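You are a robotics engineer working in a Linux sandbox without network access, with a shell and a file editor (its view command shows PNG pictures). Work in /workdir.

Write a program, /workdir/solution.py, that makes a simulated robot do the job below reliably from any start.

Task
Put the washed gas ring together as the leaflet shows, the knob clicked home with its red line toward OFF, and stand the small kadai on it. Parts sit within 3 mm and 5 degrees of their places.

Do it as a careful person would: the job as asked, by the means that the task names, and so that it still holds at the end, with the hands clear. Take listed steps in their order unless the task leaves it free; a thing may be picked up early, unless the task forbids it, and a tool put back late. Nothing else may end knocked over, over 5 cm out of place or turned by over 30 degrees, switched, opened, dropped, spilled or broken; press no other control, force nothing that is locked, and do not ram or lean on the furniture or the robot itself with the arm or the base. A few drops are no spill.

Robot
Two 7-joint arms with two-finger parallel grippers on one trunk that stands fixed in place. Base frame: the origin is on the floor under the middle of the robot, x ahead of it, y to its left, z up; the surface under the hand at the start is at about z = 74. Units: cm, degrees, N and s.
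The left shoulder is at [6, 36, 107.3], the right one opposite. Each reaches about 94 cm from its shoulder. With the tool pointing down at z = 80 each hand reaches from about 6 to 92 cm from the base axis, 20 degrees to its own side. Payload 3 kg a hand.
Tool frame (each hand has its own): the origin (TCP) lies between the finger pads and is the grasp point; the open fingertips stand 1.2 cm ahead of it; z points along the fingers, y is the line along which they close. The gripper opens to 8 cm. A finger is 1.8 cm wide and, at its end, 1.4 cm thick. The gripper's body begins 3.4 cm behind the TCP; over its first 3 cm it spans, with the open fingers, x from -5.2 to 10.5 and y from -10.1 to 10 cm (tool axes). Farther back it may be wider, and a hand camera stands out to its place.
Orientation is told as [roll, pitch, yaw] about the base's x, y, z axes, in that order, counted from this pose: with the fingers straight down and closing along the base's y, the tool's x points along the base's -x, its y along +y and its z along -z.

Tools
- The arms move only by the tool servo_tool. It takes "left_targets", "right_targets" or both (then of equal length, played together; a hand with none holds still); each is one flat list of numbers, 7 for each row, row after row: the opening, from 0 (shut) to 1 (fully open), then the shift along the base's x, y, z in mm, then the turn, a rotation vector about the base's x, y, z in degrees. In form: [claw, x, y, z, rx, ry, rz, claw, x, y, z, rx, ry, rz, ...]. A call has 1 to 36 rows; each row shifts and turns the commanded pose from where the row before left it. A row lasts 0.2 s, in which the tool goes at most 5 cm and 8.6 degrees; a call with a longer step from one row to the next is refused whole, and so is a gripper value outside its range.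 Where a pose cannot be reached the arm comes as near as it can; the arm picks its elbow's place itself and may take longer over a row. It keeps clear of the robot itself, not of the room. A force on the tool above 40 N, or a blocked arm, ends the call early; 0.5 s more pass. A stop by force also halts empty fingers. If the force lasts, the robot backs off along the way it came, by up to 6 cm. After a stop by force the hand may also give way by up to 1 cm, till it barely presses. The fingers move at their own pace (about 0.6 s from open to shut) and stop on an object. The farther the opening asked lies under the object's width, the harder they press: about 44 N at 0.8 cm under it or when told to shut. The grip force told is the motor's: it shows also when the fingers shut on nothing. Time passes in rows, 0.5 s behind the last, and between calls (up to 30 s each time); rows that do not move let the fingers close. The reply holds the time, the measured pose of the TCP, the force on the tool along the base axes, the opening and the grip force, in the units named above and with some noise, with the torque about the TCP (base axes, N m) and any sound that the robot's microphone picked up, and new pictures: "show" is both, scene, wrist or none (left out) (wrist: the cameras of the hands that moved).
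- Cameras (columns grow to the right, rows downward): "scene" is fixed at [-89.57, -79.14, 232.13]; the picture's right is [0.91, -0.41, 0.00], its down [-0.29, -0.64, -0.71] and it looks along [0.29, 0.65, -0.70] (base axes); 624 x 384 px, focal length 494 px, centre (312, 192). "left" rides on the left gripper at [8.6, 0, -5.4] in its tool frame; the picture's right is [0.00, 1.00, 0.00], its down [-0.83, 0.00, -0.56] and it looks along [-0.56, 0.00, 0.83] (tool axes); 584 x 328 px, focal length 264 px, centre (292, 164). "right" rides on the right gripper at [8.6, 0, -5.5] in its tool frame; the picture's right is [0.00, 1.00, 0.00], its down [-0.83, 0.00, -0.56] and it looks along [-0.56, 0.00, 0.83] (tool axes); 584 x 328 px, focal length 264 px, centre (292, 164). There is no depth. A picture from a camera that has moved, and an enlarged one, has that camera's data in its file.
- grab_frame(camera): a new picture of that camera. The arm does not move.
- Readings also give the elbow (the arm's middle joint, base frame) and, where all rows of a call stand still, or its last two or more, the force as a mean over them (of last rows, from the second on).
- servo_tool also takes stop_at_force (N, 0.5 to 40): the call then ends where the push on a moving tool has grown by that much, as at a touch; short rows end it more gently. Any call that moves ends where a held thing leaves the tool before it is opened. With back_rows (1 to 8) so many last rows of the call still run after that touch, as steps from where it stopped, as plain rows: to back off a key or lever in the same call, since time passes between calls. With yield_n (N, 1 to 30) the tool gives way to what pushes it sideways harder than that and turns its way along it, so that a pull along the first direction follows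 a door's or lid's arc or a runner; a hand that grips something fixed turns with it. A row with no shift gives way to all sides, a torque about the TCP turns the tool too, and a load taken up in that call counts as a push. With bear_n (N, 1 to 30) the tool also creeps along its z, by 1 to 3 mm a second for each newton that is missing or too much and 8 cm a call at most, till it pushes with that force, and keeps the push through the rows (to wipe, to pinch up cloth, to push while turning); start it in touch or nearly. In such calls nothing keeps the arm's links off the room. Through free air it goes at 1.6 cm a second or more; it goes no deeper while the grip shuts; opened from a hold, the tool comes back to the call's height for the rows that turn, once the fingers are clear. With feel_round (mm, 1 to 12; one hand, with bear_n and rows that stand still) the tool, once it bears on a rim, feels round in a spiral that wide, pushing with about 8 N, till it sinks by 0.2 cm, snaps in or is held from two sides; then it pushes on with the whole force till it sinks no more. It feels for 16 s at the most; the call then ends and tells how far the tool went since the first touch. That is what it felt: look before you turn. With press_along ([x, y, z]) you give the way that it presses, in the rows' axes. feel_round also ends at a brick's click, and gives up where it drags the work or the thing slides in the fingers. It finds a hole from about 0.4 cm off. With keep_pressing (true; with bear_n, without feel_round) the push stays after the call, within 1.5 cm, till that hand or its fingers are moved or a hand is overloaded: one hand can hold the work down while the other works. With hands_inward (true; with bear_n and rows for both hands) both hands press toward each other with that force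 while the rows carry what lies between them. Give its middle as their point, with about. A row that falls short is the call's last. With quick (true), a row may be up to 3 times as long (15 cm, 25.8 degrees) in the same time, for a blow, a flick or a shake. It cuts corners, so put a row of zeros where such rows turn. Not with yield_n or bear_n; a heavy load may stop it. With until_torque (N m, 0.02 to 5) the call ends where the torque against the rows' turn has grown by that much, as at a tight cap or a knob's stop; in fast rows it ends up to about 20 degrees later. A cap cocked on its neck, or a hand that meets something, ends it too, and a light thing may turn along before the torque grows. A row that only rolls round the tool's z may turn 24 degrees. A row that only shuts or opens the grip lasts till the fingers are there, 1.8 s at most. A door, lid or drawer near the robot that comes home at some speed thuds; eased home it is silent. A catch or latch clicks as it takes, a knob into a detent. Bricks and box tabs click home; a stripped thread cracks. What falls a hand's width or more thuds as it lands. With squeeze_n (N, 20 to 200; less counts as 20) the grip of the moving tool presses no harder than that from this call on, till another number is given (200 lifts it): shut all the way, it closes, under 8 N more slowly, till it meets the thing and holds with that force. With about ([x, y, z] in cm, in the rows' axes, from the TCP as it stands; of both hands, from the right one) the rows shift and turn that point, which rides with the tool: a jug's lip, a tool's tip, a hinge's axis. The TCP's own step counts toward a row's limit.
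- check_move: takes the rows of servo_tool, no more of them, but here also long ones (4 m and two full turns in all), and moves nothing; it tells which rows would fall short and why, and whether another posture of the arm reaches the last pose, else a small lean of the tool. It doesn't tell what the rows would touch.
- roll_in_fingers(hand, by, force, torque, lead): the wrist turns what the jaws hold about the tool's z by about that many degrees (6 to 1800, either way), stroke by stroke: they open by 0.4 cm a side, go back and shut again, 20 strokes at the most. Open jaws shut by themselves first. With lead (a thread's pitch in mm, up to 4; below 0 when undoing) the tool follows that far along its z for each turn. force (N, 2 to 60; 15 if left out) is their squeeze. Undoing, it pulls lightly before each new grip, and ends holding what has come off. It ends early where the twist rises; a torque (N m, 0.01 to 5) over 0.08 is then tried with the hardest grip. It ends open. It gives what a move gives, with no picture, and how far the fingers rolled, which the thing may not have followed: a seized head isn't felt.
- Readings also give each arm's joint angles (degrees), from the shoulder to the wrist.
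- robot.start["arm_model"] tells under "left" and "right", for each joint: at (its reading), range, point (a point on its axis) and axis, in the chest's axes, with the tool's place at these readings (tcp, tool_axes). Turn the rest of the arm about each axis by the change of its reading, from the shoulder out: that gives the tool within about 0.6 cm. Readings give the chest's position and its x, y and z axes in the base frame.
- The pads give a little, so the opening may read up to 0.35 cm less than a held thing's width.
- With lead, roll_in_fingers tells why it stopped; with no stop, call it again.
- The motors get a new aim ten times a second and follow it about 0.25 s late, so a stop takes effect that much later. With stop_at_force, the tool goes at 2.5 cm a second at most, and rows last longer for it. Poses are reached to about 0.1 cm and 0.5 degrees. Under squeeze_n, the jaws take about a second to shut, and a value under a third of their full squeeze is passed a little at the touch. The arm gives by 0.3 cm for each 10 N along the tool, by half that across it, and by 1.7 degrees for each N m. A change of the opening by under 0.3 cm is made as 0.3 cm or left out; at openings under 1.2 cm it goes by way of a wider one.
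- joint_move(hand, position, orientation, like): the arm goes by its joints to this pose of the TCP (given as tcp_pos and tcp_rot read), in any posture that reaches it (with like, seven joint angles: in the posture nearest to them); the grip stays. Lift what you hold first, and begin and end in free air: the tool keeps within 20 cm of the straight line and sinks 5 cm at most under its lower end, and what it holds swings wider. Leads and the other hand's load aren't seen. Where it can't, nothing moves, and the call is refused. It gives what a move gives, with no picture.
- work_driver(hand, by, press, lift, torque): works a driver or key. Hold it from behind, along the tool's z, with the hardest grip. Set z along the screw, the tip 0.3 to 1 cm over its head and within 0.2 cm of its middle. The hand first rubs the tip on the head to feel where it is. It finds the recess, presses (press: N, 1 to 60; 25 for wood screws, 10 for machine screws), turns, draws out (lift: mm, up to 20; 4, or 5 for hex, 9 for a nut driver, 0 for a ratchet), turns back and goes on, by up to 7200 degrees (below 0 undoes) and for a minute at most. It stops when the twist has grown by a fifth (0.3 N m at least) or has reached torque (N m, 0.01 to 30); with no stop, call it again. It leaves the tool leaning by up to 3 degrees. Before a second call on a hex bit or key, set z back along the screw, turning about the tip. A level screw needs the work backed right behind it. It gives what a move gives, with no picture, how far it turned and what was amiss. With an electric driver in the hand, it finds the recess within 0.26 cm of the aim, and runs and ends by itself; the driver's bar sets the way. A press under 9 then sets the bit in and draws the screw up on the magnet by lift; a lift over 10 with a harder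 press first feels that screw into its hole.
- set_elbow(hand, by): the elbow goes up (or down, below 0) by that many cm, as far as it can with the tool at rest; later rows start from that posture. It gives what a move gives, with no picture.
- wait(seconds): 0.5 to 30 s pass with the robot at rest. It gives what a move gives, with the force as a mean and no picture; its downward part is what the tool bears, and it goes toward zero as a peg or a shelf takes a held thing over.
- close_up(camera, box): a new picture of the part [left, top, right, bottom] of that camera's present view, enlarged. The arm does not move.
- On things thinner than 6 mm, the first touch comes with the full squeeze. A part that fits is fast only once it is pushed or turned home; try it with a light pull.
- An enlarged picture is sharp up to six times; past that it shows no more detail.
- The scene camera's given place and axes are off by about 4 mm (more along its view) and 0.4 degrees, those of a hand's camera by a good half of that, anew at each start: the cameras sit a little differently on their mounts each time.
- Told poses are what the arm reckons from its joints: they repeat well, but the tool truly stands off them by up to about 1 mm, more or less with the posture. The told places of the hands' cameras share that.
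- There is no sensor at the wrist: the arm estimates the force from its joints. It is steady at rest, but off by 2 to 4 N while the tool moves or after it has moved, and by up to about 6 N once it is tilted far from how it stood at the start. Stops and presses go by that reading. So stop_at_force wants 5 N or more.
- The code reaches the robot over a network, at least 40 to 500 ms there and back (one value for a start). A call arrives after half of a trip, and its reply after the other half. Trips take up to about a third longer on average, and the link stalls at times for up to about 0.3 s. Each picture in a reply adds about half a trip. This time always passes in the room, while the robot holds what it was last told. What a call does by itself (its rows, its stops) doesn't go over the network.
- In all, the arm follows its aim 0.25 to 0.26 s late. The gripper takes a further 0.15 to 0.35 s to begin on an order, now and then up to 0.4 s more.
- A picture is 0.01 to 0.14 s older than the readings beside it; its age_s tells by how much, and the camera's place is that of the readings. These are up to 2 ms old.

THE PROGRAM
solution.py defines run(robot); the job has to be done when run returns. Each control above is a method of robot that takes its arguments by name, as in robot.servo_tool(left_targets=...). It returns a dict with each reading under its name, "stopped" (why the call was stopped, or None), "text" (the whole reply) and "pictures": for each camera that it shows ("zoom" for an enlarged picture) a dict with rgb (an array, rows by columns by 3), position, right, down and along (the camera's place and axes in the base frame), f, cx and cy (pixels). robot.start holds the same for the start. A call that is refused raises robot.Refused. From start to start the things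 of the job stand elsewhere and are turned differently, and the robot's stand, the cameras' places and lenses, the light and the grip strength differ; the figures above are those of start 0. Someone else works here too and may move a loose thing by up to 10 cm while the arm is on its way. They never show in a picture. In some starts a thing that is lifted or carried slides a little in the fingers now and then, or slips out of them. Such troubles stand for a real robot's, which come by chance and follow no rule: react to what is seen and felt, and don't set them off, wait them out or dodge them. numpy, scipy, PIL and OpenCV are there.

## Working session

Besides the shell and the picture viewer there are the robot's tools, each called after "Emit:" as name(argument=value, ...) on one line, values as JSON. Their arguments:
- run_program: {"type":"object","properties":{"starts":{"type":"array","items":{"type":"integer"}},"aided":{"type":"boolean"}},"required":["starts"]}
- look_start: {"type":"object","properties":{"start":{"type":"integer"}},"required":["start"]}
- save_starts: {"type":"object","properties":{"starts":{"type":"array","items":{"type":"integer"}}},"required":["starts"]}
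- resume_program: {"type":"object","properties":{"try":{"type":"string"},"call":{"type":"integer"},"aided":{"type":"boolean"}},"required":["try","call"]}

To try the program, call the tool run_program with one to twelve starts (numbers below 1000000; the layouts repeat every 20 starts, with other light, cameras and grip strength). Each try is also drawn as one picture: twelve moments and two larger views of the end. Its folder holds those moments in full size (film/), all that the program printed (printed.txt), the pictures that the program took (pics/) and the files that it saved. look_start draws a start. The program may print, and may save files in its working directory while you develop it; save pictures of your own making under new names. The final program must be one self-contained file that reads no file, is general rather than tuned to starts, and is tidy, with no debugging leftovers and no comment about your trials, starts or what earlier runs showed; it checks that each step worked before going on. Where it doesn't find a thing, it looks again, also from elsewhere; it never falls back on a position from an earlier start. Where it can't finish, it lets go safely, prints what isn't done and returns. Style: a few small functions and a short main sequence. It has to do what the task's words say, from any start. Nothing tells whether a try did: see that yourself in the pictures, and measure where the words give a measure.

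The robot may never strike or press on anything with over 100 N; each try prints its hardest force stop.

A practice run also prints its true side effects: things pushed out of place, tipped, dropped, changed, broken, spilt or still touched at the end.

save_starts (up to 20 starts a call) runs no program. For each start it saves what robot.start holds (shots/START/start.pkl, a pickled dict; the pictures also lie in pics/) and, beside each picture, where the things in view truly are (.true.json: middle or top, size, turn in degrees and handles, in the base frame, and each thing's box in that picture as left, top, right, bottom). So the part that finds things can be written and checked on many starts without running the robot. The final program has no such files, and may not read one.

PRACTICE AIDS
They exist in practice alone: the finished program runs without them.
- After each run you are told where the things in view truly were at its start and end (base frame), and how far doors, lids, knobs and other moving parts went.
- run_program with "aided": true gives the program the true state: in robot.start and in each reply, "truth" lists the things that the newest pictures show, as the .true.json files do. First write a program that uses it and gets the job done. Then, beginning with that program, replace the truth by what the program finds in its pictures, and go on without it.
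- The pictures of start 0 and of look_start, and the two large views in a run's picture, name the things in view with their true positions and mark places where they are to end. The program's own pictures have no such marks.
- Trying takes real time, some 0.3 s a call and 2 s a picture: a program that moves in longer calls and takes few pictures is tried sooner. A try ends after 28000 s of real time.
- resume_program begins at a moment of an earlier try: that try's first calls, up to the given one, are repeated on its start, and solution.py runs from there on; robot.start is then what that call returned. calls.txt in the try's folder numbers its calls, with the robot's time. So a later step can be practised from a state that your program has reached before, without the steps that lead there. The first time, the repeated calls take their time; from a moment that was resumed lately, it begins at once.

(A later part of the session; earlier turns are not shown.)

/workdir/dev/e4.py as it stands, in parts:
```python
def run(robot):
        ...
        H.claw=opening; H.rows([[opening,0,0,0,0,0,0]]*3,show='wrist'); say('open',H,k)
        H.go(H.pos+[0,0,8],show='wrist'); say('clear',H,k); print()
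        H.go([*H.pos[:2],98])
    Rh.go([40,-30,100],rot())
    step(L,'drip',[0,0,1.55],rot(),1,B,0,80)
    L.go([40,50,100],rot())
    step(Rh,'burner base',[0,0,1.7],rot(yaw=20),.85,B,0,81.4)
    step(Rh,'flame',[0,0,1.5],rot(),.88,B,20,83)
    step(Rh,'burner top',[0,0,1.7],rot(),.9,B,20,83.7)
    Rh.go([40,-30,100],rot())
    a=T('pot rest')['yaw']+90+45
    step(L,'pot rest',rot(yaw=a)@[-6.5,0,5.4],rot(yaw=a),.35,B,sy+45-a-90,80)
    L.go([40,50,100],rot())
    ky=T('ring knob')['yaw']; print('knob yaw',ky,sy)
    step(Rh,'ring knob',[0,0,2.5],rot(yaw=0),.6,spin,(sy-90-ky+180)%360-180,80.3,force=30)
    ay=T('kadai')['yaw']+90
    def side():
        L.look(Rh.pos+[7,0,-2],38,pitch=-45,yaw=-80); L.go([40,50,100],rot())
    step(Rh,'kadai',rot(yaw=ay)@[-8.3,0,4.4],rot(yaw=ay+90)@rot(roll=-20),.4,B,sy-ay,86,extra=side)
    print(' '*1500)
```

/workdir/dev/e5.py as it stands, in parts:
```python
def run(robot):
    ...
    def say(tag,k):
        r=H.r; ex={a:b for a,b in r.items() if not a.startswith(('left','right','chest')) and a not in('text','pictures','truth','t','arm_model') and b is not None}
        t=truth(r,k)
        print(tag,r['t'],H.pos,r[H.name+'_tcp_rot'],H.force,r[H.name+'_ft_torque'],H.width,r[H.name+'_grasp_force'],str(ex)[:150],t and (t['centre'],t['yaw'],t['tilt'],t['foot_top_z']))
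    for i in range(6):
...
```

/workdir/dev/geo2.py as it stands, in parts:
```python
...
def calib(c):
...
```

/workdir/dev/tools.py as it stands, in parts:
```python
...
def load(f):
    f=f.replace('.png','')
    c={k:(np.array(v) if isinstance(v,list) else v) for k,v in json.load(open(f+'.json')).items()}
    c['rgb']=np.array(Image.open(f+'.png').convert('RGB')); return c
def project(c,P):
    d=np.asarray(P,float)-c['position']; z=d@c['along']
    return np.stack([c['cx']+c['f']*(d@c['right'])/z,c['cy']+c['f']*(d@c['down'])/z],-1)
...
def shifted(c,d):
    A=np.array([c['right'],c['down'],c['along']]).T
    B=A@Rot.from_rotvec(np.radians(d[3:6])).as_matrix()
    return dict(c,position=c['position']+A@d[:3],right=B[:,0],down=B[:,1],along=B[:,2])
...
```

View /workdir/pics/a.png

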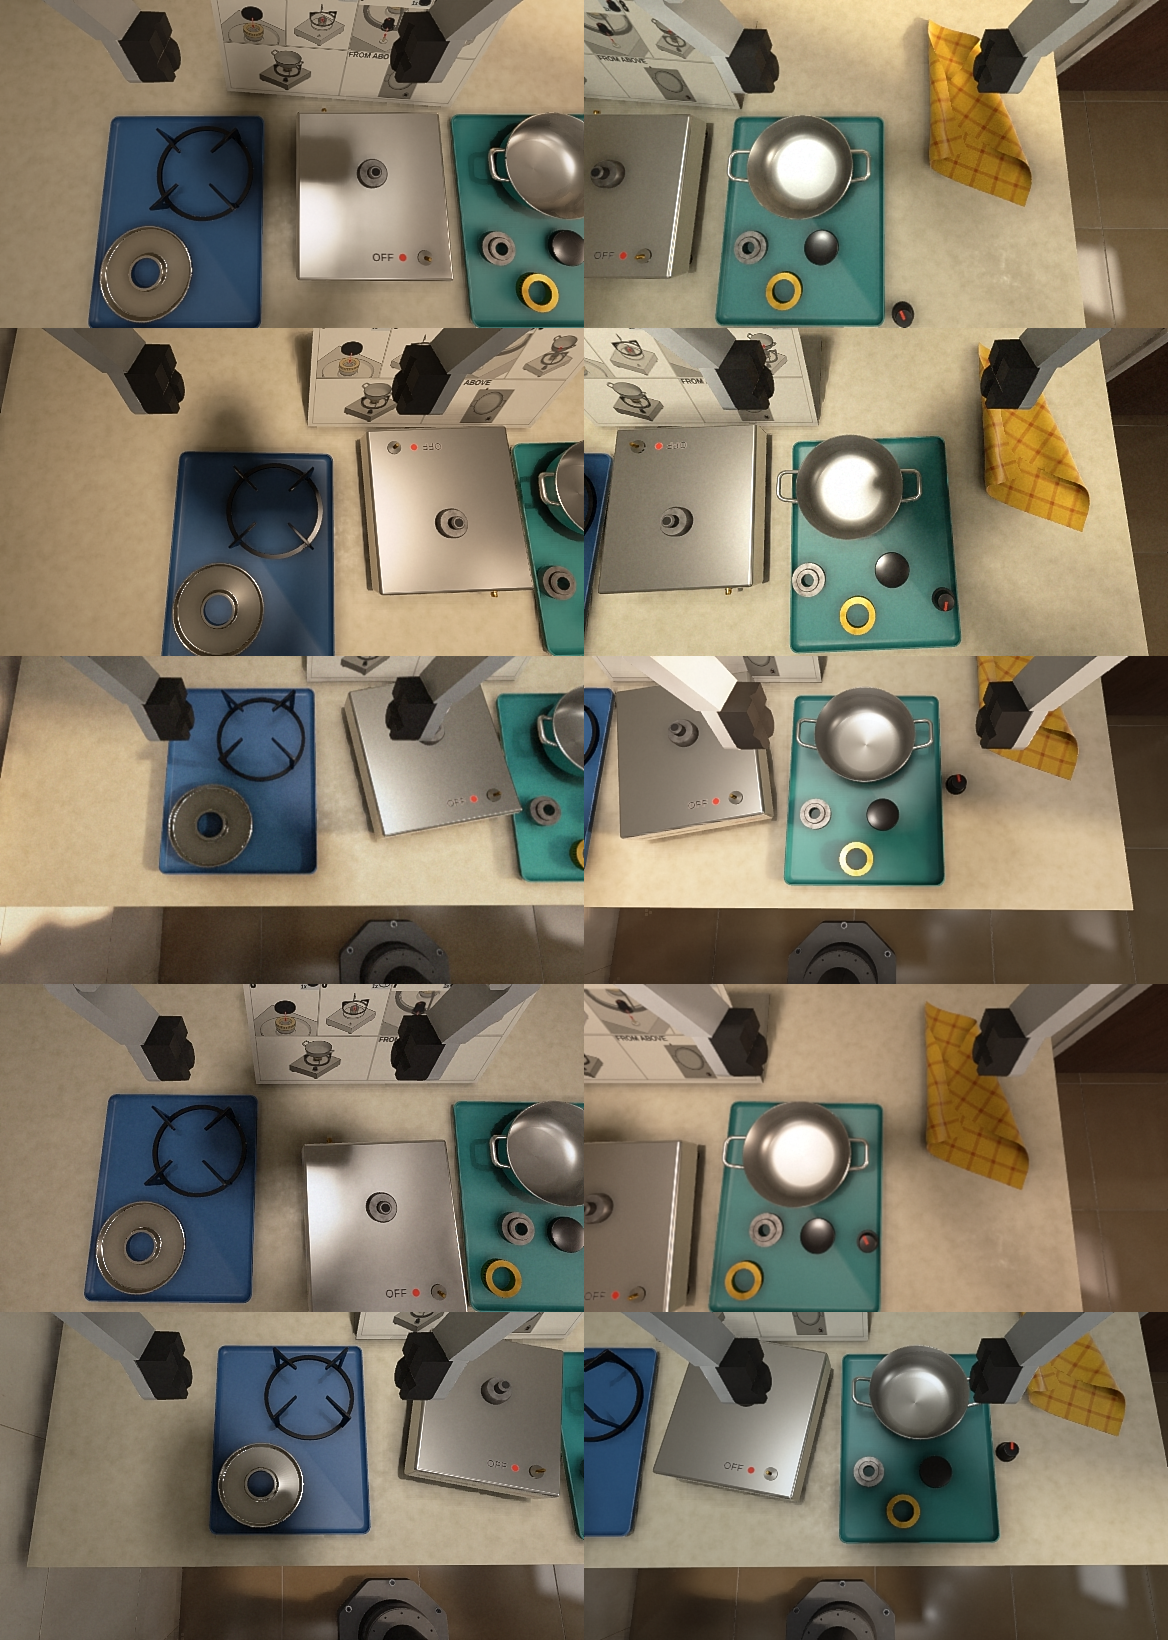

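```bash
cd /workdir; python3 - <<'E'
import sys; sys.path.insert(0,'dev')
from tools import *
import pickle
d=pickle.load(open('runs/009_start0/survey.pkl','rb'))
R0=np.diag([-1.,1,-1])
ims=[]
for yaw,i in ((0,14),(90,19),(180,24)):
    pos,R=d[yaw]; T=R@R0
    c=load('runs/009_start0/pics/%03d_left'%i)
    print(c['position'],c['along'],pos)
    # plane facing -y through the TCP
    ppc=22; a,z=np.meshgrid(np.arange(-14,14,1/ppc),np.arange(22,-4,-1/ppc))
    P=np.dstack([pos[0]+a,pos[1]+0*a,pos[2]+z])
    uv=(project(c,P)-.5).astype(np.float32)
    im=cv2.remap(c['rgb'],uv[...,0],uv[...,1],cv2.INTER_CUBIC); im=(255*(im/255)**.6).astype(np.uint8)
    for v in range(-14,14,2):
        for w in range(-4,22,2): cv2.circle(im,(int((v+14)*ppc),int((22-w)*ppc)),1,(255,0,255),-1)
        cv2.putText(im,'%d'%v,(int((v+14)*ppc)-4,12),0,.35,(255,255,0))
    for w in range(-4,22,2): cv2.putText(im,'%d'%w,(0,int((22-w)*ppc)+4),0,.35,(255,255,0))
    ims.append(im)
Image.fromarray(np.hstack(ims)).save('pics/a.png')
E
```

```text
[ 47.95  35.1  109.67] [-0.0028 -0.9999 -0.0132] [ 48.08  -4.98 104.94]
[ 48.    34.92 109.69] [-0.0025 -0.9999 -0.0137] [ 47.95  -4.9  104.94]
[ 47.95  34.95 109.64] [ 0.0067 -0.9999 -0.0143] [ 47.91  -5.07 104.94]
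```

View /workdir/pics/a.png

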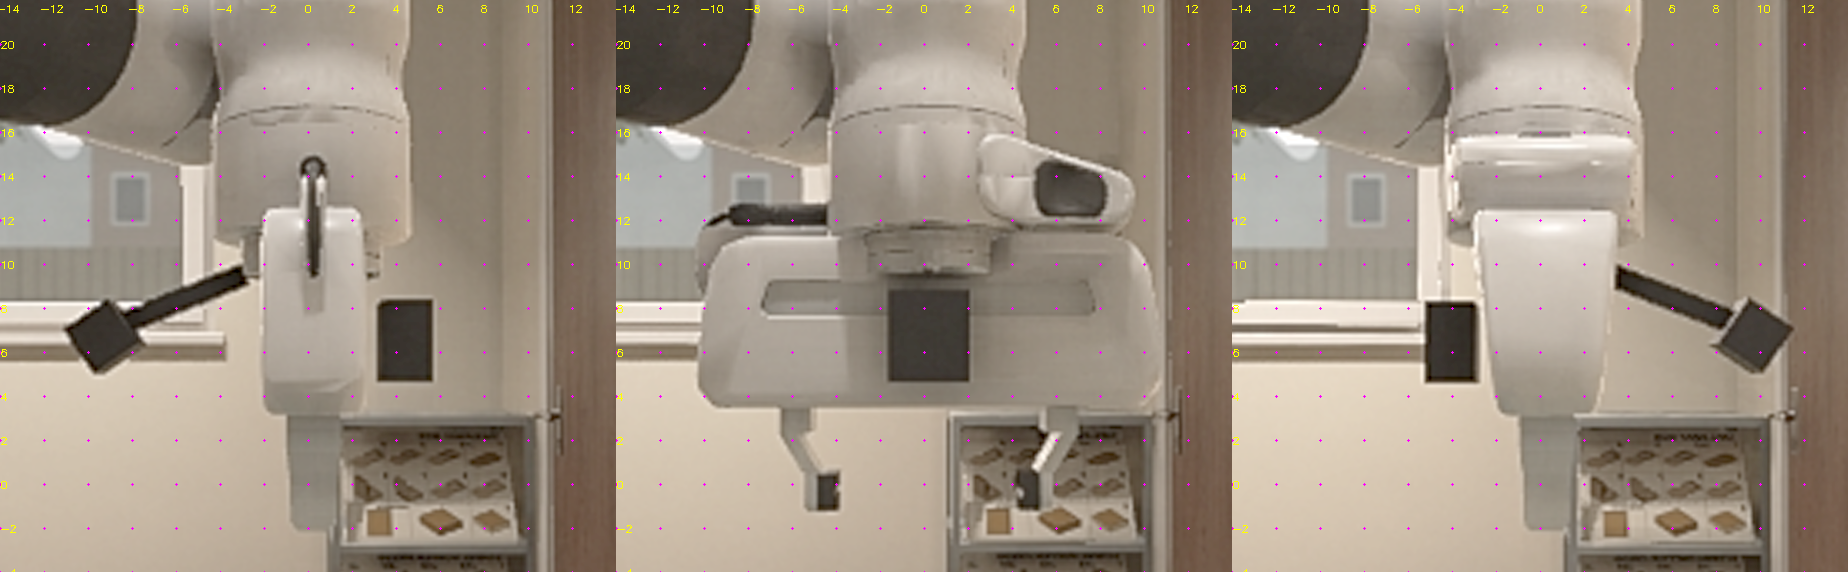

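```bash
mkdir -p /workdir/src; cd /workdir; cat > src/a_geometry.py <<'E'
"""Put the gas ring together as the leaflet shows and stand the kadai on it.

Units are cm and degrees; a pose is a 4 x 4 matrix in the base frame. Things are
found by fitting their edges to the pictures of the hand cameras.
"""
from dataclasses import dataclass
from itertools import product

import cv2
import numpy as np
from numpy.linalg import inv, norm
from scipy.optimize import least_squares
from scipy.spatial.transform import Rotation


# ---------------------------------------------------------------- geometry

def pose(x=0.0, y=0.0, z=0.0, roll=0.0, pitch=0.0, yaw=0.0):
    matrix = np.eye(4)
    matrix[:3, :3] = Rotation.from_euler("xyz", [roll, pitch, yaw], degrees=True).as_matrix()
    matrix[:3, 3] = x, y, z
    return matrix


def apply(matrix, points):
    return np.asarray(points) @ matrix[:3, :3].T + matrix[:3, 3]


def yaw_of(matrix):
    return np.degrees(np.arctan2(matrix[1, 0], matrix[0, 0]))


def tilt_of(matrix):
    return np.degrees(np.arccos(np.clip(matrix[2, 2], -1, 1)))


def wrap(angle, period=360):
    return (angle + period / 2) % period - period / 2


def span(reach, step):
    return np.arange(-round(reach / step), round(reach / step) + 1) * step


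def grid(xs, ys, zs=(0,)):
    return np.stack(np.meshgrid(xs, ys, zs), -1).reshape(-1, 3)


def ring(radius, z, x=0.0, y=0.0):
    """A level circle as an edge: an array of short strokes (n, 2, 3)."""
    count = int(np.clip(14 * radius, 12, 64))
    angle = np.linspace(0, 2 * np.pi, count, endpoint=False)[:, None] + [0, 0.01]
    return np.stack([x + radius * np.cos(angle), y + radius * np.sin(angle), z + 0 * angle], -1)


def line(start, end, count=8):
    """A straight edge as an array of short strokes (n, 2, 3)."""
    share = (np.arange(count)[:, None] + [0.5, 0.51]) / count
    return np.add(start, share[..., None] * np.subtract(end, start))


def copies(edges, count):
    """The edges repeated evenly round the z axis."""
    return np.vstack([apply(pose(yaw=360 * k / count), edges) for k in range(count)])


def tube(inner, outer, bottom, top, x=0.0, y=0.0):
    return x, y, 0, 0, inner or -1, outer, bottom, top


def block(x0, x1, y0, y1, bottom, top):
    return (x0 + x1) / 2, (y0 + y1) / 2, abs(x1 - x0) / 2 - 0.1, abs(y1 - y0) / 2 - 0.1, -1, 0.1, bottom, top


def side_gap(solid, points):
    """How far the points lie outside the outline of a tube or block."""
    distance = norm(np.maximum(abs(points[..., :2] - solid[:2]) - solid[2:4], 0), axis=-1)
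    return np.maximum(distance - solid[5], solid[4] - distance)
E
cat > dev/plate.py <<'E'
import sys; sys.path.insert(0,'dev')
from tools import *
import pickle
from geo2 import calib
ims=[]
for s,h in ((0,'left'),(1,'left'),(5,'left')):
    d=pickle.load(open(f'runs/009_start{s}/survey.pkl','rb'))
    c0={k:np.array(v) if isinstance(v,list) else v for k,v in d['start'][h].items()}
    cal=calib(c0); c=shifted({k:np.array(v) if isinstance(v,list) else v for k,v in d[h].items()},cal)
    t=[t for f in glob.glob(f'shots/{s}/pics/*.true.json') for t in json.load(open(f))['things'] if 'single' in t['name']][0]
    a=np.radians(t['yaw']+90); R=np.array([[np.cos(a),-np.sin(a)],[np.sin(a),np.cos(a)]]); B=t['centre'][:2]+R@[2.85,0]
    ppc=18; x,y=np.meshgrid(np.arange(-18,14,1/ppc),np.arange(15,-15,-1/ppc)); P=np.dstack([np.dstack([x,y])@R.T+B,80+0*x])
    uv=(project(c,P)-.5).astype(np.float32); im=cv2.remap(c['rgb'],uv[...,0],uv[...,1],cv2.INTER_CUBIC)
    for v in range(-18,14,2):
        for w in range(-14,15,2): cv2.circle(im,(int((v+18)*ppc),int((15-w)*ppc)),1,(255,0,255),-1)
        cv2.putText(im,'%d'%v,(int((v+18)*ppc)-4,12),0,.35,(255,255,0))
    ims.append(im); print(cal.round(2))
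Image.fromarray(np.hstack(ims)).save('pics/a.png')
E
python3 dev/plate.py
```

```text
[-0.05 -0.23  0.28  0.01  0.01 -0.  ]
[-0.15  0.01  0.49 -0.01 -0.01 -0.18]
[ 0.04  0.22 -0.09 -0.    0.01  0.14]
```

View /workdir/pics/a.png

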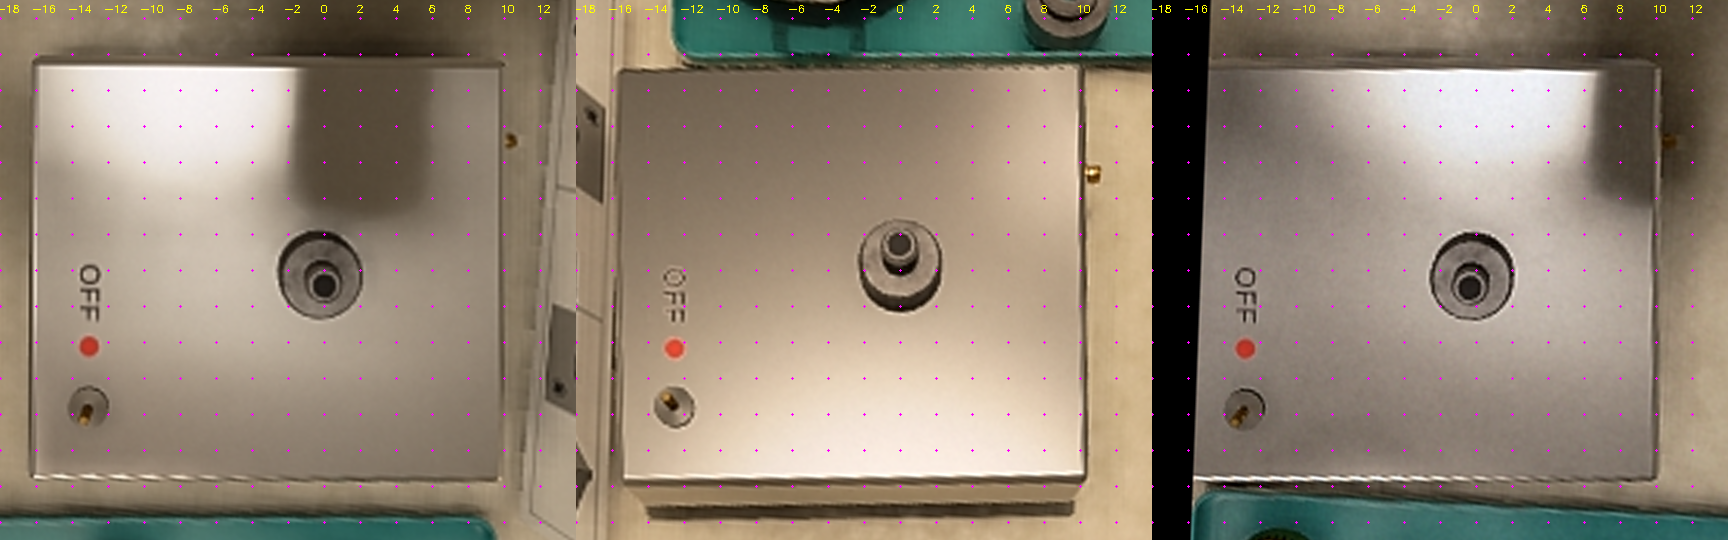

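```bash
cd /workdir; cat > src/b_things.py <<'E'


# ---------------------------------------------------------------- the things

TABLE_Z, TRAY_FLOOR, TRAY_RIM, STOVE_HEIGHT = 74.0, 0.4, 1.3, 6.0
BURNER, SPINDLE = (12.65, 4.2), (0.05, -3.4)    # on the stove, from its red dot


def red(rgb):
    return np.clip(6 * (rgb[..., 0] - rgb[..., 1:].max(-1)) / (rgb[..., 0] + 20) - 1.7, 0, 1)


def brass(rgb):
    return np.clip(6 * (rgb[..., :2].min(-1) - rgb[..., 2]) / (rgb[..., 1] + 20) - 2, 0, 1)


def tray_colour(rgb):
    return np.clip(6 * (rgb[..., 1:].max(-1) - rgb[..., 0]) / (rgb.max(-1) + 20) - 0.8, 0, 1)


def plain(rgb):
    return 1 - np.maximum(brass(rgb), tray_colour(rgb))


@dataclass(eq=False)
class Shape:
    """A thing in its own frame: origin in the middle of its foot, z up."""
    name: str
    solids: list                                # tubes and blocks that hide what is behind them
    rings: np.ndarray                           # edges round the z axis
    details: np.ndarray = np.zeros((0, 2, 3))   # edges that tell how it is turned
    outline: np.ndarray = np.zeros((0, 2, 3))   # edges too soft to measure by
    colour: callable = plain
    patch: np.ndarray = None                    # points that have this colour
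    period: float = 0                           # the turn after which it looks the same; 0 if round

    @property
    def edges(self):
        return np.vstack([self.rings, self.details, self.outline])


def rings(*sizes, at=(0, 0)):
    return np.vstack([ring(radius, z, *at) for radius, z in sizes])


def loop(*corners, count=8):
    return np.vstack([line(a, b, count) for a, b in zip(corners, corners[1:])])


STOVE = Shape(
    "stove",
    [tube(0, 2.3, 0, 1.3, *BURNER), tube(0, 1.0, 1.3, 2.3, *BURNER), tube(0, 0.3, 0, 1.6, *SPINDLE)],
    rings((0.555, 0.02)),
    np.vstack([rings((2.3, 0), (2.05, 1.35), (0.65, 2.45), at=BURNER), rings((1.1, 0.3), at=SPINDLE)]),
    loop((-2.95, -7.4, 0), (22.6, -7.4, 0), (22.6, 15.8, 0), (-2.95, 15.8, 0), (-2.95, -7.4, 0), count=30),
    colour=red, patch=ring(0.25, 0)[:, 0], period=360)
DRIP_TRAY = Shape(
    "drip tray",
    [tube(2.4, 3.0, 0, 1.15), tube(2.4, 7.0, 0, 0.2), tube(7.0, 7.55, 0.2, 1.1)],
    rings((7.6, 1.1), (2.38, 1.15), (3.1, 0.2)),
    patch=ring(5, 0.1)[::4, 0])
BASE = Shape(
    "burner base",
    [tube(1.07, 2.7, 0.45, 1.6), tube(1.07, 1.85, 1.6, 2.1)],
    rings((1.065, 2.2), (1.85, 1.6), (2.7, 1.6), (2.7, 0.45)),
    patch=ring(2.3, 1.6)[::2, 0])
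FLAME_RING = Shape(
    "flame ring",
    [tube(1.92, 2.9, 0, 1.3)],
    rings((1.92, 1.3), (2.9, 1.3), (2.9, 0)),
    colour=brass, patch=ring(2.4, 1.3)[::2, 0])
TOP = Shape(
    "burner top",
    [tube(0, 2.95, 0.6, 1.2)],
    rings((2.9, 1.25), (2.95, 0.6)),
    patch=rings((1, 1.4), (2.4, 1.4))[::2, 0])
POT_REST = Shape(
    "pot rest",
    [tube(7.8, 8.5, 0, 0.6), *[block(3.6 * s, 9.2 * s, -0.2, 0.2, 4.8, 6) for s in (-1, 1)],
     *[block(-0.2, 0.2, 3.6 * s, 9.2 * s, 4.8, 6) for s in (-1, 1)]],
    rings((7.8, 0.6), (8.5, 0.6)),
    copies(np.vstack([line((3.8, y, 6), (9, y, 6)) for y in (-0.2, 0.2)]), 4),
    patch=ring(8.15, 0.6)[::4, 0], period=90)
KNOB = Shape(
    "knob",
    [tube(0, 1.9, 0, 0.48), tube(0, 1.45, 0.48, 2.3)],
    rings((1.9, 0), (1.9, 0.48), (1.39, 2.3)),
    np.vstack([line((0.05, y, 2.42), (1.3, y, 2.42)) for y in (-0.2, 0.2)]),
    colour=red, patch=line((0.2, 0, 2.42), (1.2, 0, 2.42))[:, 0], period=360)
KADAI = Shape(
    "kadai",
    [tube(0, 8.6, 4, 5), tube(0, 8.1, 2.5, 4), tube(0, 7.2, 0.5, 2.5)],
    rings((8.7, 5.12)),
    copies(loop((2.4, 9.2, 4.9), (2.2, 11.55, 5.8), (-2.2, 11.55, 5.8), (-2.4, 9.2, 4.9), count=5), 2),
    patch=ring(4, 0.2)[::4, 0], period=180)
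E
cat > src/c_vision.py <<'E'


# ---------------------------------------------------------------- seeing

class Picture:
    """One picture together with the pose of the camera that took it."""

    def __init__(self, data, camera):
        self.camera, self.rgb = camera, data["rgb"].astype(np.float32)
        self.f, self.centre = data["f"], np.array([data["cx"], data["cy"]]) - 0.5
        self.soft = cv2.GaussianBlur(np.sqrt(self.rgb), (0, 0), 1.0)
        gx, gy = np.gradient(self.soft, axis=(1, 0))
        xx, yy, xy = (gx * gx).sum(2), (gy * gy).sum(2), (gx * gy).sum(2)
        self.grain = cv2.GaussianBlur(np.dstack([xx - yy, 2 * xy]) / (xx + yy + 0.04)[..., None], (0, 0), 1.0)

    def pixels(self, points):
        seen = apply(inv(self.camera), points)
        return self.centre + self.f * seen[..., :2] / np.maximum(seen[..., 2:], 0.1)

    def on_level(self, pixels, z):
        """The points at height z that these pixels show."""
        rays = np.c_[(pixels - self.centre) / self.f, np.ones(len(pixels))] @ self.camera[:3, :3].T
        return self.camera[:3, 3] + rays * (z - self.camera[2, 3]) / np.minimum(rays[:, 2:], -0.1)

    def shows(self, points, margin=4):
        pixels = self.pixels(points)
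        return ((pixels > margin) & (pixels < np.array(self.rgb.shape[1::-1]) - margin)).all(-1)

    def pixel_size(self, place):
        return norm(place[:3, 3] - self.camera[:3, 3]) / self.f

    def sample(self, image, points, places):
        """The image under the points of a thing, for each place of it, and their camera coordinates."""
        seen = (inv(self.camera) @ places)[:, :3].astype(np.float32) @ np.c_[points, np.ones(len(points))].T.astype(np.float32)
        depth = np.maximum(seen[:, 2], 0.1)
        u, v = (seen[:, k] / depth * np.float32(self.f) + np.float32(self.centre[k]) for k in (0, 1))
        return cv2.remap(image, u, v, cv2.INTER_LINEAR), u, v

    def agreement(self, shape, edges, places):
        """For each place, how well the picture shows these edges and the shape's colour (1 at best)."""
        scores, ends = [], edges[:, 0] + 10 * (edges[:, 1] - edges[:, 0])
        for some in np.array_split(places, len(places) // 2000 + 1):
            grain, u, v = self.sample(self.grain, edges[:, 0], some)
            _, u1, v1 = self.sample(self.grain, ends, some)
            a, b = u1 - u, v1 - v
            along = ((b * b - a * a) * grain[..., 0] - 2 * a * b * grain[..., 1]) / (a * a + b * b + 1e-9)
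            colour = self.sample(shape.colour(self.rgb), shape.patch, some)[0]
            scores.append(along.mean(1) * np.clip(0.2 + 1.6 * colour.mean(1), 0, 1))
        return np.concatenate(scores)

    def hidden(self, points, solids, place, margin):
        """Which points the solids of a thing at this place hide."""
        points, eye = apply(inv(place), points), apply(inv(place), self.camera[:3, 3])
        hidden = np.zeros(len(points), bool)
        for solid in np.array(solids):
            share = (np.linspace(*solid[6:], 7)[:, None] - points[:, 2]) / (eye[2] - points[:, 2])
            crossings = points + share[..., None] * (eye - points)
            hidden |= ((side_gap(solid, crossings) < margin) & (share > 0.005) & (share < 1)).any(0)
        return hidden

    def visible(self, edges, shape, place, others):
        """Those of the shape's edges that are in view; others are pairs of solids and their place."""
        points = apply(place, edges[:, 0])
        clear = self.shows(points) & ~self.hidden(points, shape.solids, place, -0.03)
        for solids, where in others:
            clear &= ~self.hidden(points, solids, where, 0.15)
        return edges[clear]

    def nearest_edges(self, strokes, reach):
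        """For each stroke, the strongest edge within reach pixels across it: pixel, normal, weight."""
        start, end = self.pixels(strokes).transpose(1, 0, 2)
        normal = (end - start)[:, ::-1] * [1, -1] / norm(end - start, axis=1)[:, None]
        steps = span(reach + 1, 0.5)
        across = (start[:, None] + steps[:, None] * normal[:, None]).astype(np.float32)
        profile = cv2.remap(self.soft, across, None, cv2.INTER_LINEAR, borderMode=cv2.BORDER_REPLICATE)
        slope, steps = norm(profile[:, 2:] - profile[:, :-2], axis=2), steps[2:-2]
        before, here, after = slope[:, :-2], slope[:, 1:-1], slope[:, 2:]
        peaks = here * (here > before) * (here >= after)
        best = np.arange(len(start)), (np.sqrt(peaks) * np.exp(-(steps / reach) ** 2)).argmax(1)
        fine = 0.25 * (before - after)[best] / np.minimum((before - 2 * here + after)[best], -1e-6)
        offset = steps[best[1]] + np.clip(fine, -0.25, 0.25)
        return start + offset[:, None] * normal, normal, np.clip(peaks[best] / 0.3, 0, 1)

    def fit(self, edges, guess, slack, reaches=(4, 3, 2)):
        """The pose near the guess that lays the edges on the picture; slack is the doubt in its six figures."""
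        change = np.zeros(6)
        for reach in reaches:
            found, normal, weight = self.nearest_edges(apply(guess @ pose(*change), edges), reach)

            def misfit(change):
                miss = weight * ((self.pixels(apply(guess @ pose(*change), edges[:, 0])) - found) * normal).sum(1)
                return np.r_[miss / np.sqrt(np.hypot(1, miss * 5 / reach)), change / slack]

            change = least_squares(misfit, change, method="lm", max_nfev=60).x
        return guess @ pose(*change)


def shifted(place, shifts):
    """The place moved by each of the shifts (base axes)."""
    places = np.tile(place, (len(shifts), 1, 1))
    places[:, :3, 3] += shifts
    return places


def peaks(places, scores, count):
    """The best-scoring places, at least 2 cm apart."""
    scores, best = scores.copy(), []
    for _ in range(count):
        best.append(places[scores.argmax()])
        scores[norm(places[:, :2, 3] - best[-1][:2, 3], axis=1) < 2] = -1
    return best


def best_turn(picture, shape, place):
    if not shape.period:
        return place
    turns = Rotation.from_euler("z", np.linspace(0, shape.period, 600), degrees=True).as_matrix()
    places = np.tile(place, (len(turns), 1, 1))
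    places[:, :3, :3] = place[:3, :3] @ turns
    return places[picture.agreement(shape, shape.edges, places).argmax()]
E
cat > dev/lib.py <<'E'
import sys,glob,json,pickle,time
from PIL import Image
src=''.join(open(f).read() for f in sorted(glob.glob('/workdir/src/[a-c]_*.py')))
exec(src)
R0=np.diag([-1.,1,-1,1])
MOUNT=pose(8.55,0,-5.44,pitch=-34.2)@pose(yaw=90)
SEG=np.array([[0.857,1.405,1.037,0.85,1.424,-0.333],[0.833,0.944,0.995,0.84,0.943,-0.322],[0.862,0.8,-0.477,-0.648,0.798,-0.483],[-0.814,0.654,-0.493,-0.783,-0.064,-0.488],[-0.896,0.004,-0.51,-0.913,0.001,0.263],[0.747,0.827,1.158,0.719,0.016,1.161],[0.85,1.541,-0.446,0.94,2.107,-1.425],[-0.941,0.808,-0.481,-0.981,1.054,-0.908]]).reshape(-1,2,3)
def finger_edges(w):
    e=np.vstack([line(a,b,14) for a,b in SEG])+[0,w/2,0]
    return np.vstack([e,e*[1,-1,1]])
def finger_solids(w): return [block(-1,1,s*w/2,s*(w/2+1.5),-.5,1.2) for s in(-1,1)]+[block(-1.05,1.05,s*(w/2+.7),s*(w/2+2.7),-3.5,-.5) for s in(-1,1)]
def told(d):
    M=np.eye(4); M[:3]=np.column_stack([d['right'],d['down'],d['along'],d['position']]); return M
def calibrate(d,w=8.):
    p=Picture(d,MOUNT); T=p.fit(finger_edges(w),np.eye(4),[.3]*3+[.05]*3,(12,8,5,3,2,2)); return inv(T)@MOUNT
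KEY={'single':STOVE,'drip':DRIP_TRAY,'base':BASE,'flame':FLAME_RING,'burner top':TOP,'pot rest':POT_REST,'ring knob':KNOB,'kadai':KADAI}
def truth_places(things):
    out={}
    for t in things:
        for k,s in KEY.items():
            if k in t['name']:
                c=t['centre']; z=t['foot_top_z'][0]; y=t['yaw']+90
                out[s]={STOVE:pose(c[0],c[1],80,yaw=y)@pose(-9.8,-4.2),POT_REST:pose(c[0],c[1],z,yaw=y+45),KNOB:pose(c[0],c[1],z,yaw=y+90)}.get(s,pose(c[0],c[1],z,yaw=y))
    return out
def layout(s): return truth_places([t for f in glob.glob(f'/workdir/shots/{s%20}/pics/*.true.json') for t in json.load(open(f))['things']])
def load(f):
    f=f.replace('.png','')
    c={k:(np.array(v) if isinstance(v,list) else v) for k,v in json.load(open(f+'.json')).items()}
    c['rgb']=np.array(Image.open(f+'.png').convert('RGB')); return c
def overlay(p,sets,scale=2,gamma=.7):
    im=cv2.resize((255*(p.rgb/255)**gamma).astype(np.uint8),None,fx=scale,fy=scale,interpolation=cv2.INTER_CUBIC)
    for pts,col in sets:
        for u,v in (p.pixels(pts)+.5)*scale-.5:
            if abs(u)<5000 and abs(v)<5000: cv2.circle(im,(int(round(u)),int(round(v))),1,col,-1)
    return im
E
cat > dev/t1.py <<'E'
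exec(open('/workdir/dev/lib.py').read())
print(MOUNT.round(3))
for s in map(int,sys.argv[1:]):
    d=pickle.load(open(f'runs/009_start{s}/survey.pkl','rb')); tr=layout(s); print('start',s); t0=time.time()
    pics=[]
    for h in('left','right'):
        tool=told(d[h])@inv(MOUNT); pics.append((Picture(d[h],tool@calibrate(d['start'][h])),tool))
    for sh in KEY.values():
        res=[]
        for p,tool in pics:
            z=80 if sh is STOVE else 74.4
            P=grid(np.arange(20,90,.25),np.arange(-60,85,.25),[z]); P=P[p.shows(P)]
            pl=shifted(np.eye(4),P); sc=p.agreement(sh,sh.rings[::2],pl)
            for q in peaks(pl,sc,4):
                q=best_turn(p,sh,q); oth=[(finger_solids(8),tool)]
                e=p.visible(np.vstack([sh.rings,sh.details]),sh,q,oth)
                if len(e)<10: continue
                q=p.fit(e,q,[.5,.5,.1,.1,.1,2],(3,2))
                e=p.visible(sh.edges,sh,q,oth)
                v=p.agreement(sh,e,q[None])[0]; fr=len(e)/len(sh.edges)
                res.append((v,fr,q))
        res.sort(key=lambda r:-r[0]); T=tr.get(sh)
        good=[r for r in res if T is not None and norm(r[2][:2,3]-T[:2,3])<1.5]; bad=[r for r in res if T is None or norm(r[2][:2,3]-T[:2,3])>=1.5]
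        print('  %-12s'%sh.name,' '.join('[%.2f %.2f %s %.1f]'%(v,fr,(q[:3,3]-T[:3,3]).round(2),wrap(yaw_of(q)-yaw_of(T),sh.period) if sh.period else 0) for v,fr,q in good[:2]),'| bad',' '.join('%.2f/%.2f%s'%(v,fr,q[:2,3].round(0)) for v,fr,q in bad[:2]))
    print(time.time()-t0)
E
python3 dev/t1.py 0 1 2 5 7
```

```text
Traceback (most recent call last):
  File "/workdir/dev/t1.py", line 1, in <module>
    exec(open('/workdir/dev/lib.py').read())
    ~~~~^^^^^^^^^^^^^^^^^^^^^^^^^^^^^^^^^^^^
  File "<string>", line 4, in <module>
  File "<string>", line 103, in <module>
ValueError: mutable default <class 'numpy.ndarray'> for field details is not allowed: use default_factory
```

```bash
cd /workdir; python3 - <<'E'
s=open('src/b_things.py').read()
a=s.index('@dataclass'); b=s.index('def rings(')
s=s[:a]+'''class Shape:
    """A thing in its own frame: origin in the middle of its foot, z up."""

    def __init__(self, name, solids, circles, details=(), outline=(), colour=plain, patch=None, period=0):
        self.name = name
        self.solids = solids                                # tubes and blocks that hide what is behind them
        self.circles = circles                              # edges round the z axis
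        self.sharp = np.array([*circles, *details])         # edges to measure by
        self.edges = np.array([*self.sharp, *outline])      # edges to know it by
        self.colour, self.patch = colour, patch             # a colour, and points that have it
        self.period = period                                # the turn after which it looks the same; 0 if round


'''+s[b:]
open('src/b_things.py','w').write(s)
s=open('src/a_geometry.py').read().replace('from dataclasses import dataclass\n',''); open('src/a_geometry.py','w').write(s)
s=open('dev/t1.py').read().replace('sh.rings[::2]','sh.circles[::2]').replace('np.vstack([sh.rings,sh.details])','sh.sharp'); open('dev/t1.py','w').write(s)
E
python3 dev/t1.py 0 1 2 5 7
```

```text
[[ 0.    -0.827 -0.562  8.55 ]
 [ 1.     0.     0.     0.   ]
 [ 0.    -0.562  0.827 -5.44 ]
 [ 0.     0.     0.     1.   ]]
start 0
  stove        [0.68 0.93 [-0.41  0.11  0.02] -0.9] [0.63 0.69 [-0.22 -0.37 -0.07] -0.6] | bad 0.17/0.92[ 55. -38.] 0.14/0.77[ 32. -18.]
  drip tray    [0.82 0.87 [-0.3   0.15  0.09] 0.0] | bad 0.45/0.87[54.  1.] 0.43/0.88[54. -4.]
  burner base  [0.80 0.73 [-0.13 -0.19 -0.  ] 0.0] [0.79 0.74 [-0.47 -0.16  0.02] 0.0] | bad 0.69/0.73[54. 28.] 0.63/0.74[37. 66.]
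  flame ring   [0.92 0.81 [-0.15 -0.12 -0.01] 0.0] [0.91 0.82 [-0.53 -0.28  0.02] 0.0] | bad 0.33/0.80[ 57. -25.] 0.32/0.82[34.  3.]
  burner top   [0.87 0.74 [-0.2  -0.12  0.  ] 0.0] [0.84 0.60 [-0.57 -0.36  0.01] 0.0] | bad 0.77/0.75[41.  8.] 0.75/0.75[41.  7.]
  pot rest     [0.77 0.96 [-0.2   0.13  0.  ] -0.0] | bad 0.48/0.81[55. -1.] 0.45/0.69[53. -2.]
  knob          | bad 0.73/0.69[ 30. -18.] 0.17/0.80[ 58. -24.]
  kadai        [0.76 0.59 [-0.38 -0.27  0.01] -1.8] [0.67 1.00 [-0.36 -0.27 -0.05] 0.3] | bad 0.52/0.67[54.  1.] 0.36/0.83[54.  4.]
14.593714952468872
start 1
  stove        [0.80 0.93 [-0.13  0.16 -0.04] 0.7] [0.71 0.92 [-0.25 -0.17 -0.04] -0.0] | bad 0.30/0.70[ 37. -24.] 0.12/0.60[ 59. -44.]
  drip tray    [0.81 0.78 [-0.07  0.12 -0.03] 0.0] | bad 0.37/0.89[55. -8.] 0.36/0.88[ 58. -10.]
  burner base  [0.82 0.73 [-0.21 -0.01 -0.01] 0.0] [0.77 0.75 [-0.1   0.18  0.  ] 0.0] | bad 0.67/0.74[50. 14.] 0.65/0.73[36. 54.]
  flame ring   [0.93 0.81 [-0.23  0.03 -0.01] 0.0] | bad 0.24/0.82[ 54. -48.] 0.19/0.55[ 68. -39.]
  burner top   [0.80 0.73 [-0.22  0.08 -0.01] 0.0] | bad 0.74/0.74[40. -3.] 0.73/0.75[36. 54.]
  pot rest     [0.68 0.96 [-0.03  0.09 -0.05] 0.2] | bad 0.40/0.70[35. 55.] 0.36/0.98[ 58. -10.]
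  knob         [0.38 0.79 [-0.55  0.13 -0.01] -179.0] | bad 0.23/0.77[ 58. -34.] 0.21/0.78[80. 31.]
  kadai        [0.68 1.00 [-0.32  0.04 -0.1 ] -0.5] | bad 0.59/0.47[55. -5.] 0.41/0.59[34. 52.]
14.355772733688354
start 2
  stove        [0.67 0.54 [-0.11 -0.08 -0.01] 0.8] [0.65 0.76 [ 0.01 -0.63 -0.03] 0.5] | bad 0.15/0.33[ 69. -47.] 0.12/0.89[ 62. -28.]
  drip tray    [0.70 0.87 [-0.09 -0.16  0.05] 0.0] | bad 0.44/0.87[ 74. -13.] 0.44/0.86[ 69. -11.]
  burner base  [0.82 0.73 [ 0.08 -0.3  -0.02] 0.0] [0.75 0.74 [-0.1  -0.17  0.01] 0.0] | bad 0.73/0.70[ 49. -11.] 0.50/0.73[55. 57.]
  flame ring   [0.58 0.75 [ 0.09 -0.28  0.01] 0.0] [0.28 0.39 [-0.14  0.93 -0.  ] 0.0] | bad 0.23/0.81[ 69. -49.] 0.19/0.61[ 70. -47.]
  burner top   [0.84 0.74 [ 0.02 -0.22 -0.01] 0.0] | bad 0.93/0.72[ 49. -11.] 0.79/0.74[57. -3.]
  pot rest     [0.76 0.96 [-0.18 -0.09 -0.08] -0.4] | bad 0.41/0.96[ 73. -13.] 0.31/0.96[ 70. -11.]
  knob         [0.64 0.78 [-0.04 -0.24  0.39] 29.1] | bad 0.20/0.77[ 71. -48.] 0.13/0.89[ 49. -11.]
  kadai        [0.70 1.00 [-0.05 -0.3  -0.08] -0.5] | bad 0.37/1.00[69. -9.] 0.37/1.00[ 69. -16.]
14.545026302337646
start 5
  stove        [0.75 0.77 [-0.19 -0.15 -0.01] -0.3] [0.60 0.48 [-0.2  -0.02 -0.01] 0.6] | bad 0.28/0.72[ 41. -12.] 0.15/0.92[ 55. -37.]
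  drip tray    [0.82 0.86 [-0.03 -0.25 -0.03] 0.0] | bad 0.45/0.88[55. -4.] 0.40/0.87[53.  1.]
  burner base  [0.80 0.73 [-0.12  0.11  0.01] 0.0] [0.77 0.74 [-0.15 -0.17  0.02] 0.0] | bad 0.74/0.73[45. 27.] 0.61/0.73[39. 67.]
  flame ring   [0.92 0.81 [-0.09  0.09 -0.  ] 0.0] [0.91 0.81 [-0.12 -0.26 -0.01] 0.0] | bad 0.32/0.81[ 57. -25.] 0.27/0.81[35.  9.]
  burner top   [0.86 0.75 [-0.02  0.05 -0.01] 0.0] [0.84 0.62 [-0.14 -0.33  0.02] 0.0] | bad 0.78/0.75[42.  4.] 0.72/0.75[42.  4.]
  pot rest     [0.77 0.95 [-0.14 -0.22 -0.07] 0.4] | bad 0.44/0.79[54. -2.] 0.37/0.71[56. -3.]
  knob         [0.60 0.86 [-0.31  0.01 -0.01] -4.8] | bad 0.21/0.80[ 58. -24.] 0.18/0.76[ 66. -33.]
  kadai        [0.77 0.59 [-0.07 -0.15 -0.01] -1.2] [0.69 1.00 [-0.13  0.1  -0.02] -1.2] | bad 0.52/0.66[53.  1.] 0.39/1.00[55. -4.]
14.059495210647583
start 7
  stove        [0.78 0.56 [-0.29  0.18  0.  ] -0.3] [0.63 0.74 [-0.23  0.56 -0.05] -0.2] | bad 0.22/0.87[ 60. -37.] 0.12/0.68[ 73. -52.]
  drip tray    [0.76 0.89 [-0.18  0.31  0.01] 0.0] | bad 0.41/0.87[ 73. -24.] 0.38/0.86[ 69. -20.]
  burner base  [0.79 0.72 [-0.13  0.23 -0.02] 0.0] | bad 0.66/0.73[55. 48.] 0.55/0.73[ 56. -25.]
  flame ring   [0.92 0.76 [-0.11  0.21  0.  ] 0.0] | bad 0.30/0.43[ 78. -55.] 0.20/0.26[ 79. -54.]
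  burner top   [0.87 0.74 [-0.14  0.35 -0.  ] 0.0] | bad 0.74/0.74[ 57. -13.] 0.63/0.73[55. 48.]
  pot rest     [0.79 0.95 [-0.2   0.29 -0.06] -0.3] | bad 0.36/0.90[ 72. -23.] 0.36/0.93[ 72. -21.]
  knob         [0.67 0.77 [-0.2   0.56  0.39] 19.5] | bad 0.14/0.87[ 49. -19.] 0.11/0.86[55. 48.]
  kadai        [0.71 0.79 [-0.26  0.24 -0.05] 0.2] | bad 0.35/1.00[ 69. -19.] 0.35/0.88[ 70. -24.]
14.692869901657104
```

```bash
cd /workdir; cat > dev/t2.py <<'E'
exec(open('/workdir/dev/lib.py').read())
def feats(c):
    l=np.log(c+12); return np.array([l[...,0]-l[...,1],l[...,1]-l[...,2]])
out={}
for s in range(20):
    tr=layout(s); pics=[]
    st=pickle.load(open(f'shots/{s}/start.pkl','rb'))['pictures']
    for h in('left','right'):
        m=calibrate(st[h]); ds=[st[h]]
        try: ds.append(pickle.load(open(f'runs/009_start{s}/survey.pkl','rb'))[h])
        except FileNotFoundError: pass
        for d in ds:
            tool=told(d)@inv(MOUNT); p=Picture(d,tool@m)
            for sh,T in tr.items():
                oth=[(finger_solids(8),tool)]; e=p.visible(sh.sharp,sh,T,oth)
                if len(e)<.55*len(sh.sharp): continue
                q=p.fit(e,T,[.5,.5,.1,.1,.1,.5],(4,3,2)); P=apply(q,sh.patch); ok=p.shows(P)&~p.hidden(P,*oth[0],.2)
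                if ok.mean()<.9: continue
                c=np.median(p.sample(p.rgb,sh.patch,q[None])[0][0],0); out.setdefault(sh.name,[]).append((s,*c))
            m_=tray_colour(p.rgb)>.9
            if m_.sum()>2000: out.setdefault('tray',[]).append((s,*np.median(p.rgb[m_],0)))
            g=p.rgb.reshape(-1,3); g=g[(g.min(1)>70)&(g.max(1)<245)]; out.setdefault('table',[]).append((s,*np.median(g,0)))
for k,v in out.items():
    v=np.array(v); a,b=feats(v[:,1:]); y=b-.7*a; r=a-.5*b
    print('%-12s n=%d'%(k,len(v)),'a',np.percentile(a,[0,10,50,90,100]).round(2),'b',np.percentile(b,[0,10,50,90,100]).round(2),'yel',np.percentile(y,[0,10,50,90,100]).round(2),'red',np.percentile(r,[0,10,50,90,100]).round(2),'G',np.percentile(v[:,2],[0,50,100]).round())
print(np.array(out['flame ring']).round().astype(int).tolist())
E
python3 dev/t2.py
```

```text
stove        n=27 a [0.28 0.86 1.   1.12 1.18] b [0.13 0.18 0.25 0.31 0.37] yel [-0.55 -0.53 -0.45 -0.35 -0.06] red [0.21 0.75 0.9  0.97 1.03] G [37. 65. 95.]
burner base  n=30 a [-0.03  0.03  0.07  0.12  0.15] b [0.02 0.05 0.08 0.12 0.15] yel [0.01 0.01 0.03 0.06 0.07] red [-0.04 -0.01  0.03  0.06  0.08] G [ 93. 115. 211.]
burner top   n=17 a [0.   0.02 0.07 0.13 0.15] b [0.03 0.04 0.09 0.13 0.19] yel [0.01 0.01 0.03 0.07 0.1 ] red [-0.02 -0.    0.04  0.07  0.07] G [15. 41. 81.]
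pot rest     n=24 a [-0.11 -0.02  0.04  0.09  0.13] b [-0.12 -0.1   0.01  0.08  0.11] yel [-0.12 -0.1  -0.03  0.04  0.07] red [-0.06 -0.02  0.04  0.09  0.1 ] G [11. 19. 52.]
kadai        n=40 a [-0.05 -0.    0.05  0.12  0.16] b [-0.02  0.03  0.1   0.14  0.22] yel [0.   0.03 0.06 0.08 0.12] red [-0.07 -0.03  0.01  0.05  0.06] G [ 60. 152. 255.]
tray         n=60 a [-0.73 -0.63 -0.47 -0.38 -0.3 ] b [-0.3  -0.26 -0.13  0.09  0.15] yel [-0.01  0.03  0.16  0.53  0.66] red [-0.8  -0.68 -0.41 -0.26 -0.19] G [ 57.  84. 123.]
table        n=60 a [0.01 0.04 0.09 0.15 0.17] b [0.1  0.12 0.17 0.2  0.24] yel [0.05 0.08 0.1  0.13 0.14] red [-0.05 -0.03  0.01  0.04  0.07] G [120. 144. 171.]
drip tray    n=12 a [0.05 0.06 0.1  0.15 0.17] b [0.08 0.14 0.18 0.21 0.24] yel [0.04 0.08 0.11 0.12 0.12] red [-0.03 -0.01  0.02  0.05  0.06] G [ 60.  87. 117.]
flame ring   n=16 a [0.03 0.16 0.25 0.32 0.35] b [0.39 0.87 0.93 1.01 1.06] yel [0.37 0.71 0.76 0.82 0.84] red [-0.29 -0.29 -0.22 -0.16 -0.15] G [ 79. 153. 238.]
knob         n=15 a [0.72 0.73 0.81 0.91 0.96] b [0.18 0.19 0.24 0.28 0.29] yel [-0.39 -0.39 -0.32 -0.29 -0.27] red [0.62 0.62 0.69 0.78 0.82] G [47. 67. 99.]
[[0, 220, 171, 61], [0, 209, 161, 52], [1, 245, 206, 75], [2, 164, 121, 41], [2, 246, 238, 157], [5, 158, 112, 37], [5, 184, 129, 41], [7, 107, 79, 22], [9, 240, 205, 80], [11, 207, 148, 43], [14, 191, 158, 58], [15, 176, 120, 36], [16, 158, 114, 38], [16, 224, 168, 62], [18, 175, 134, 46], [18, 197, 165, 59]]
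```

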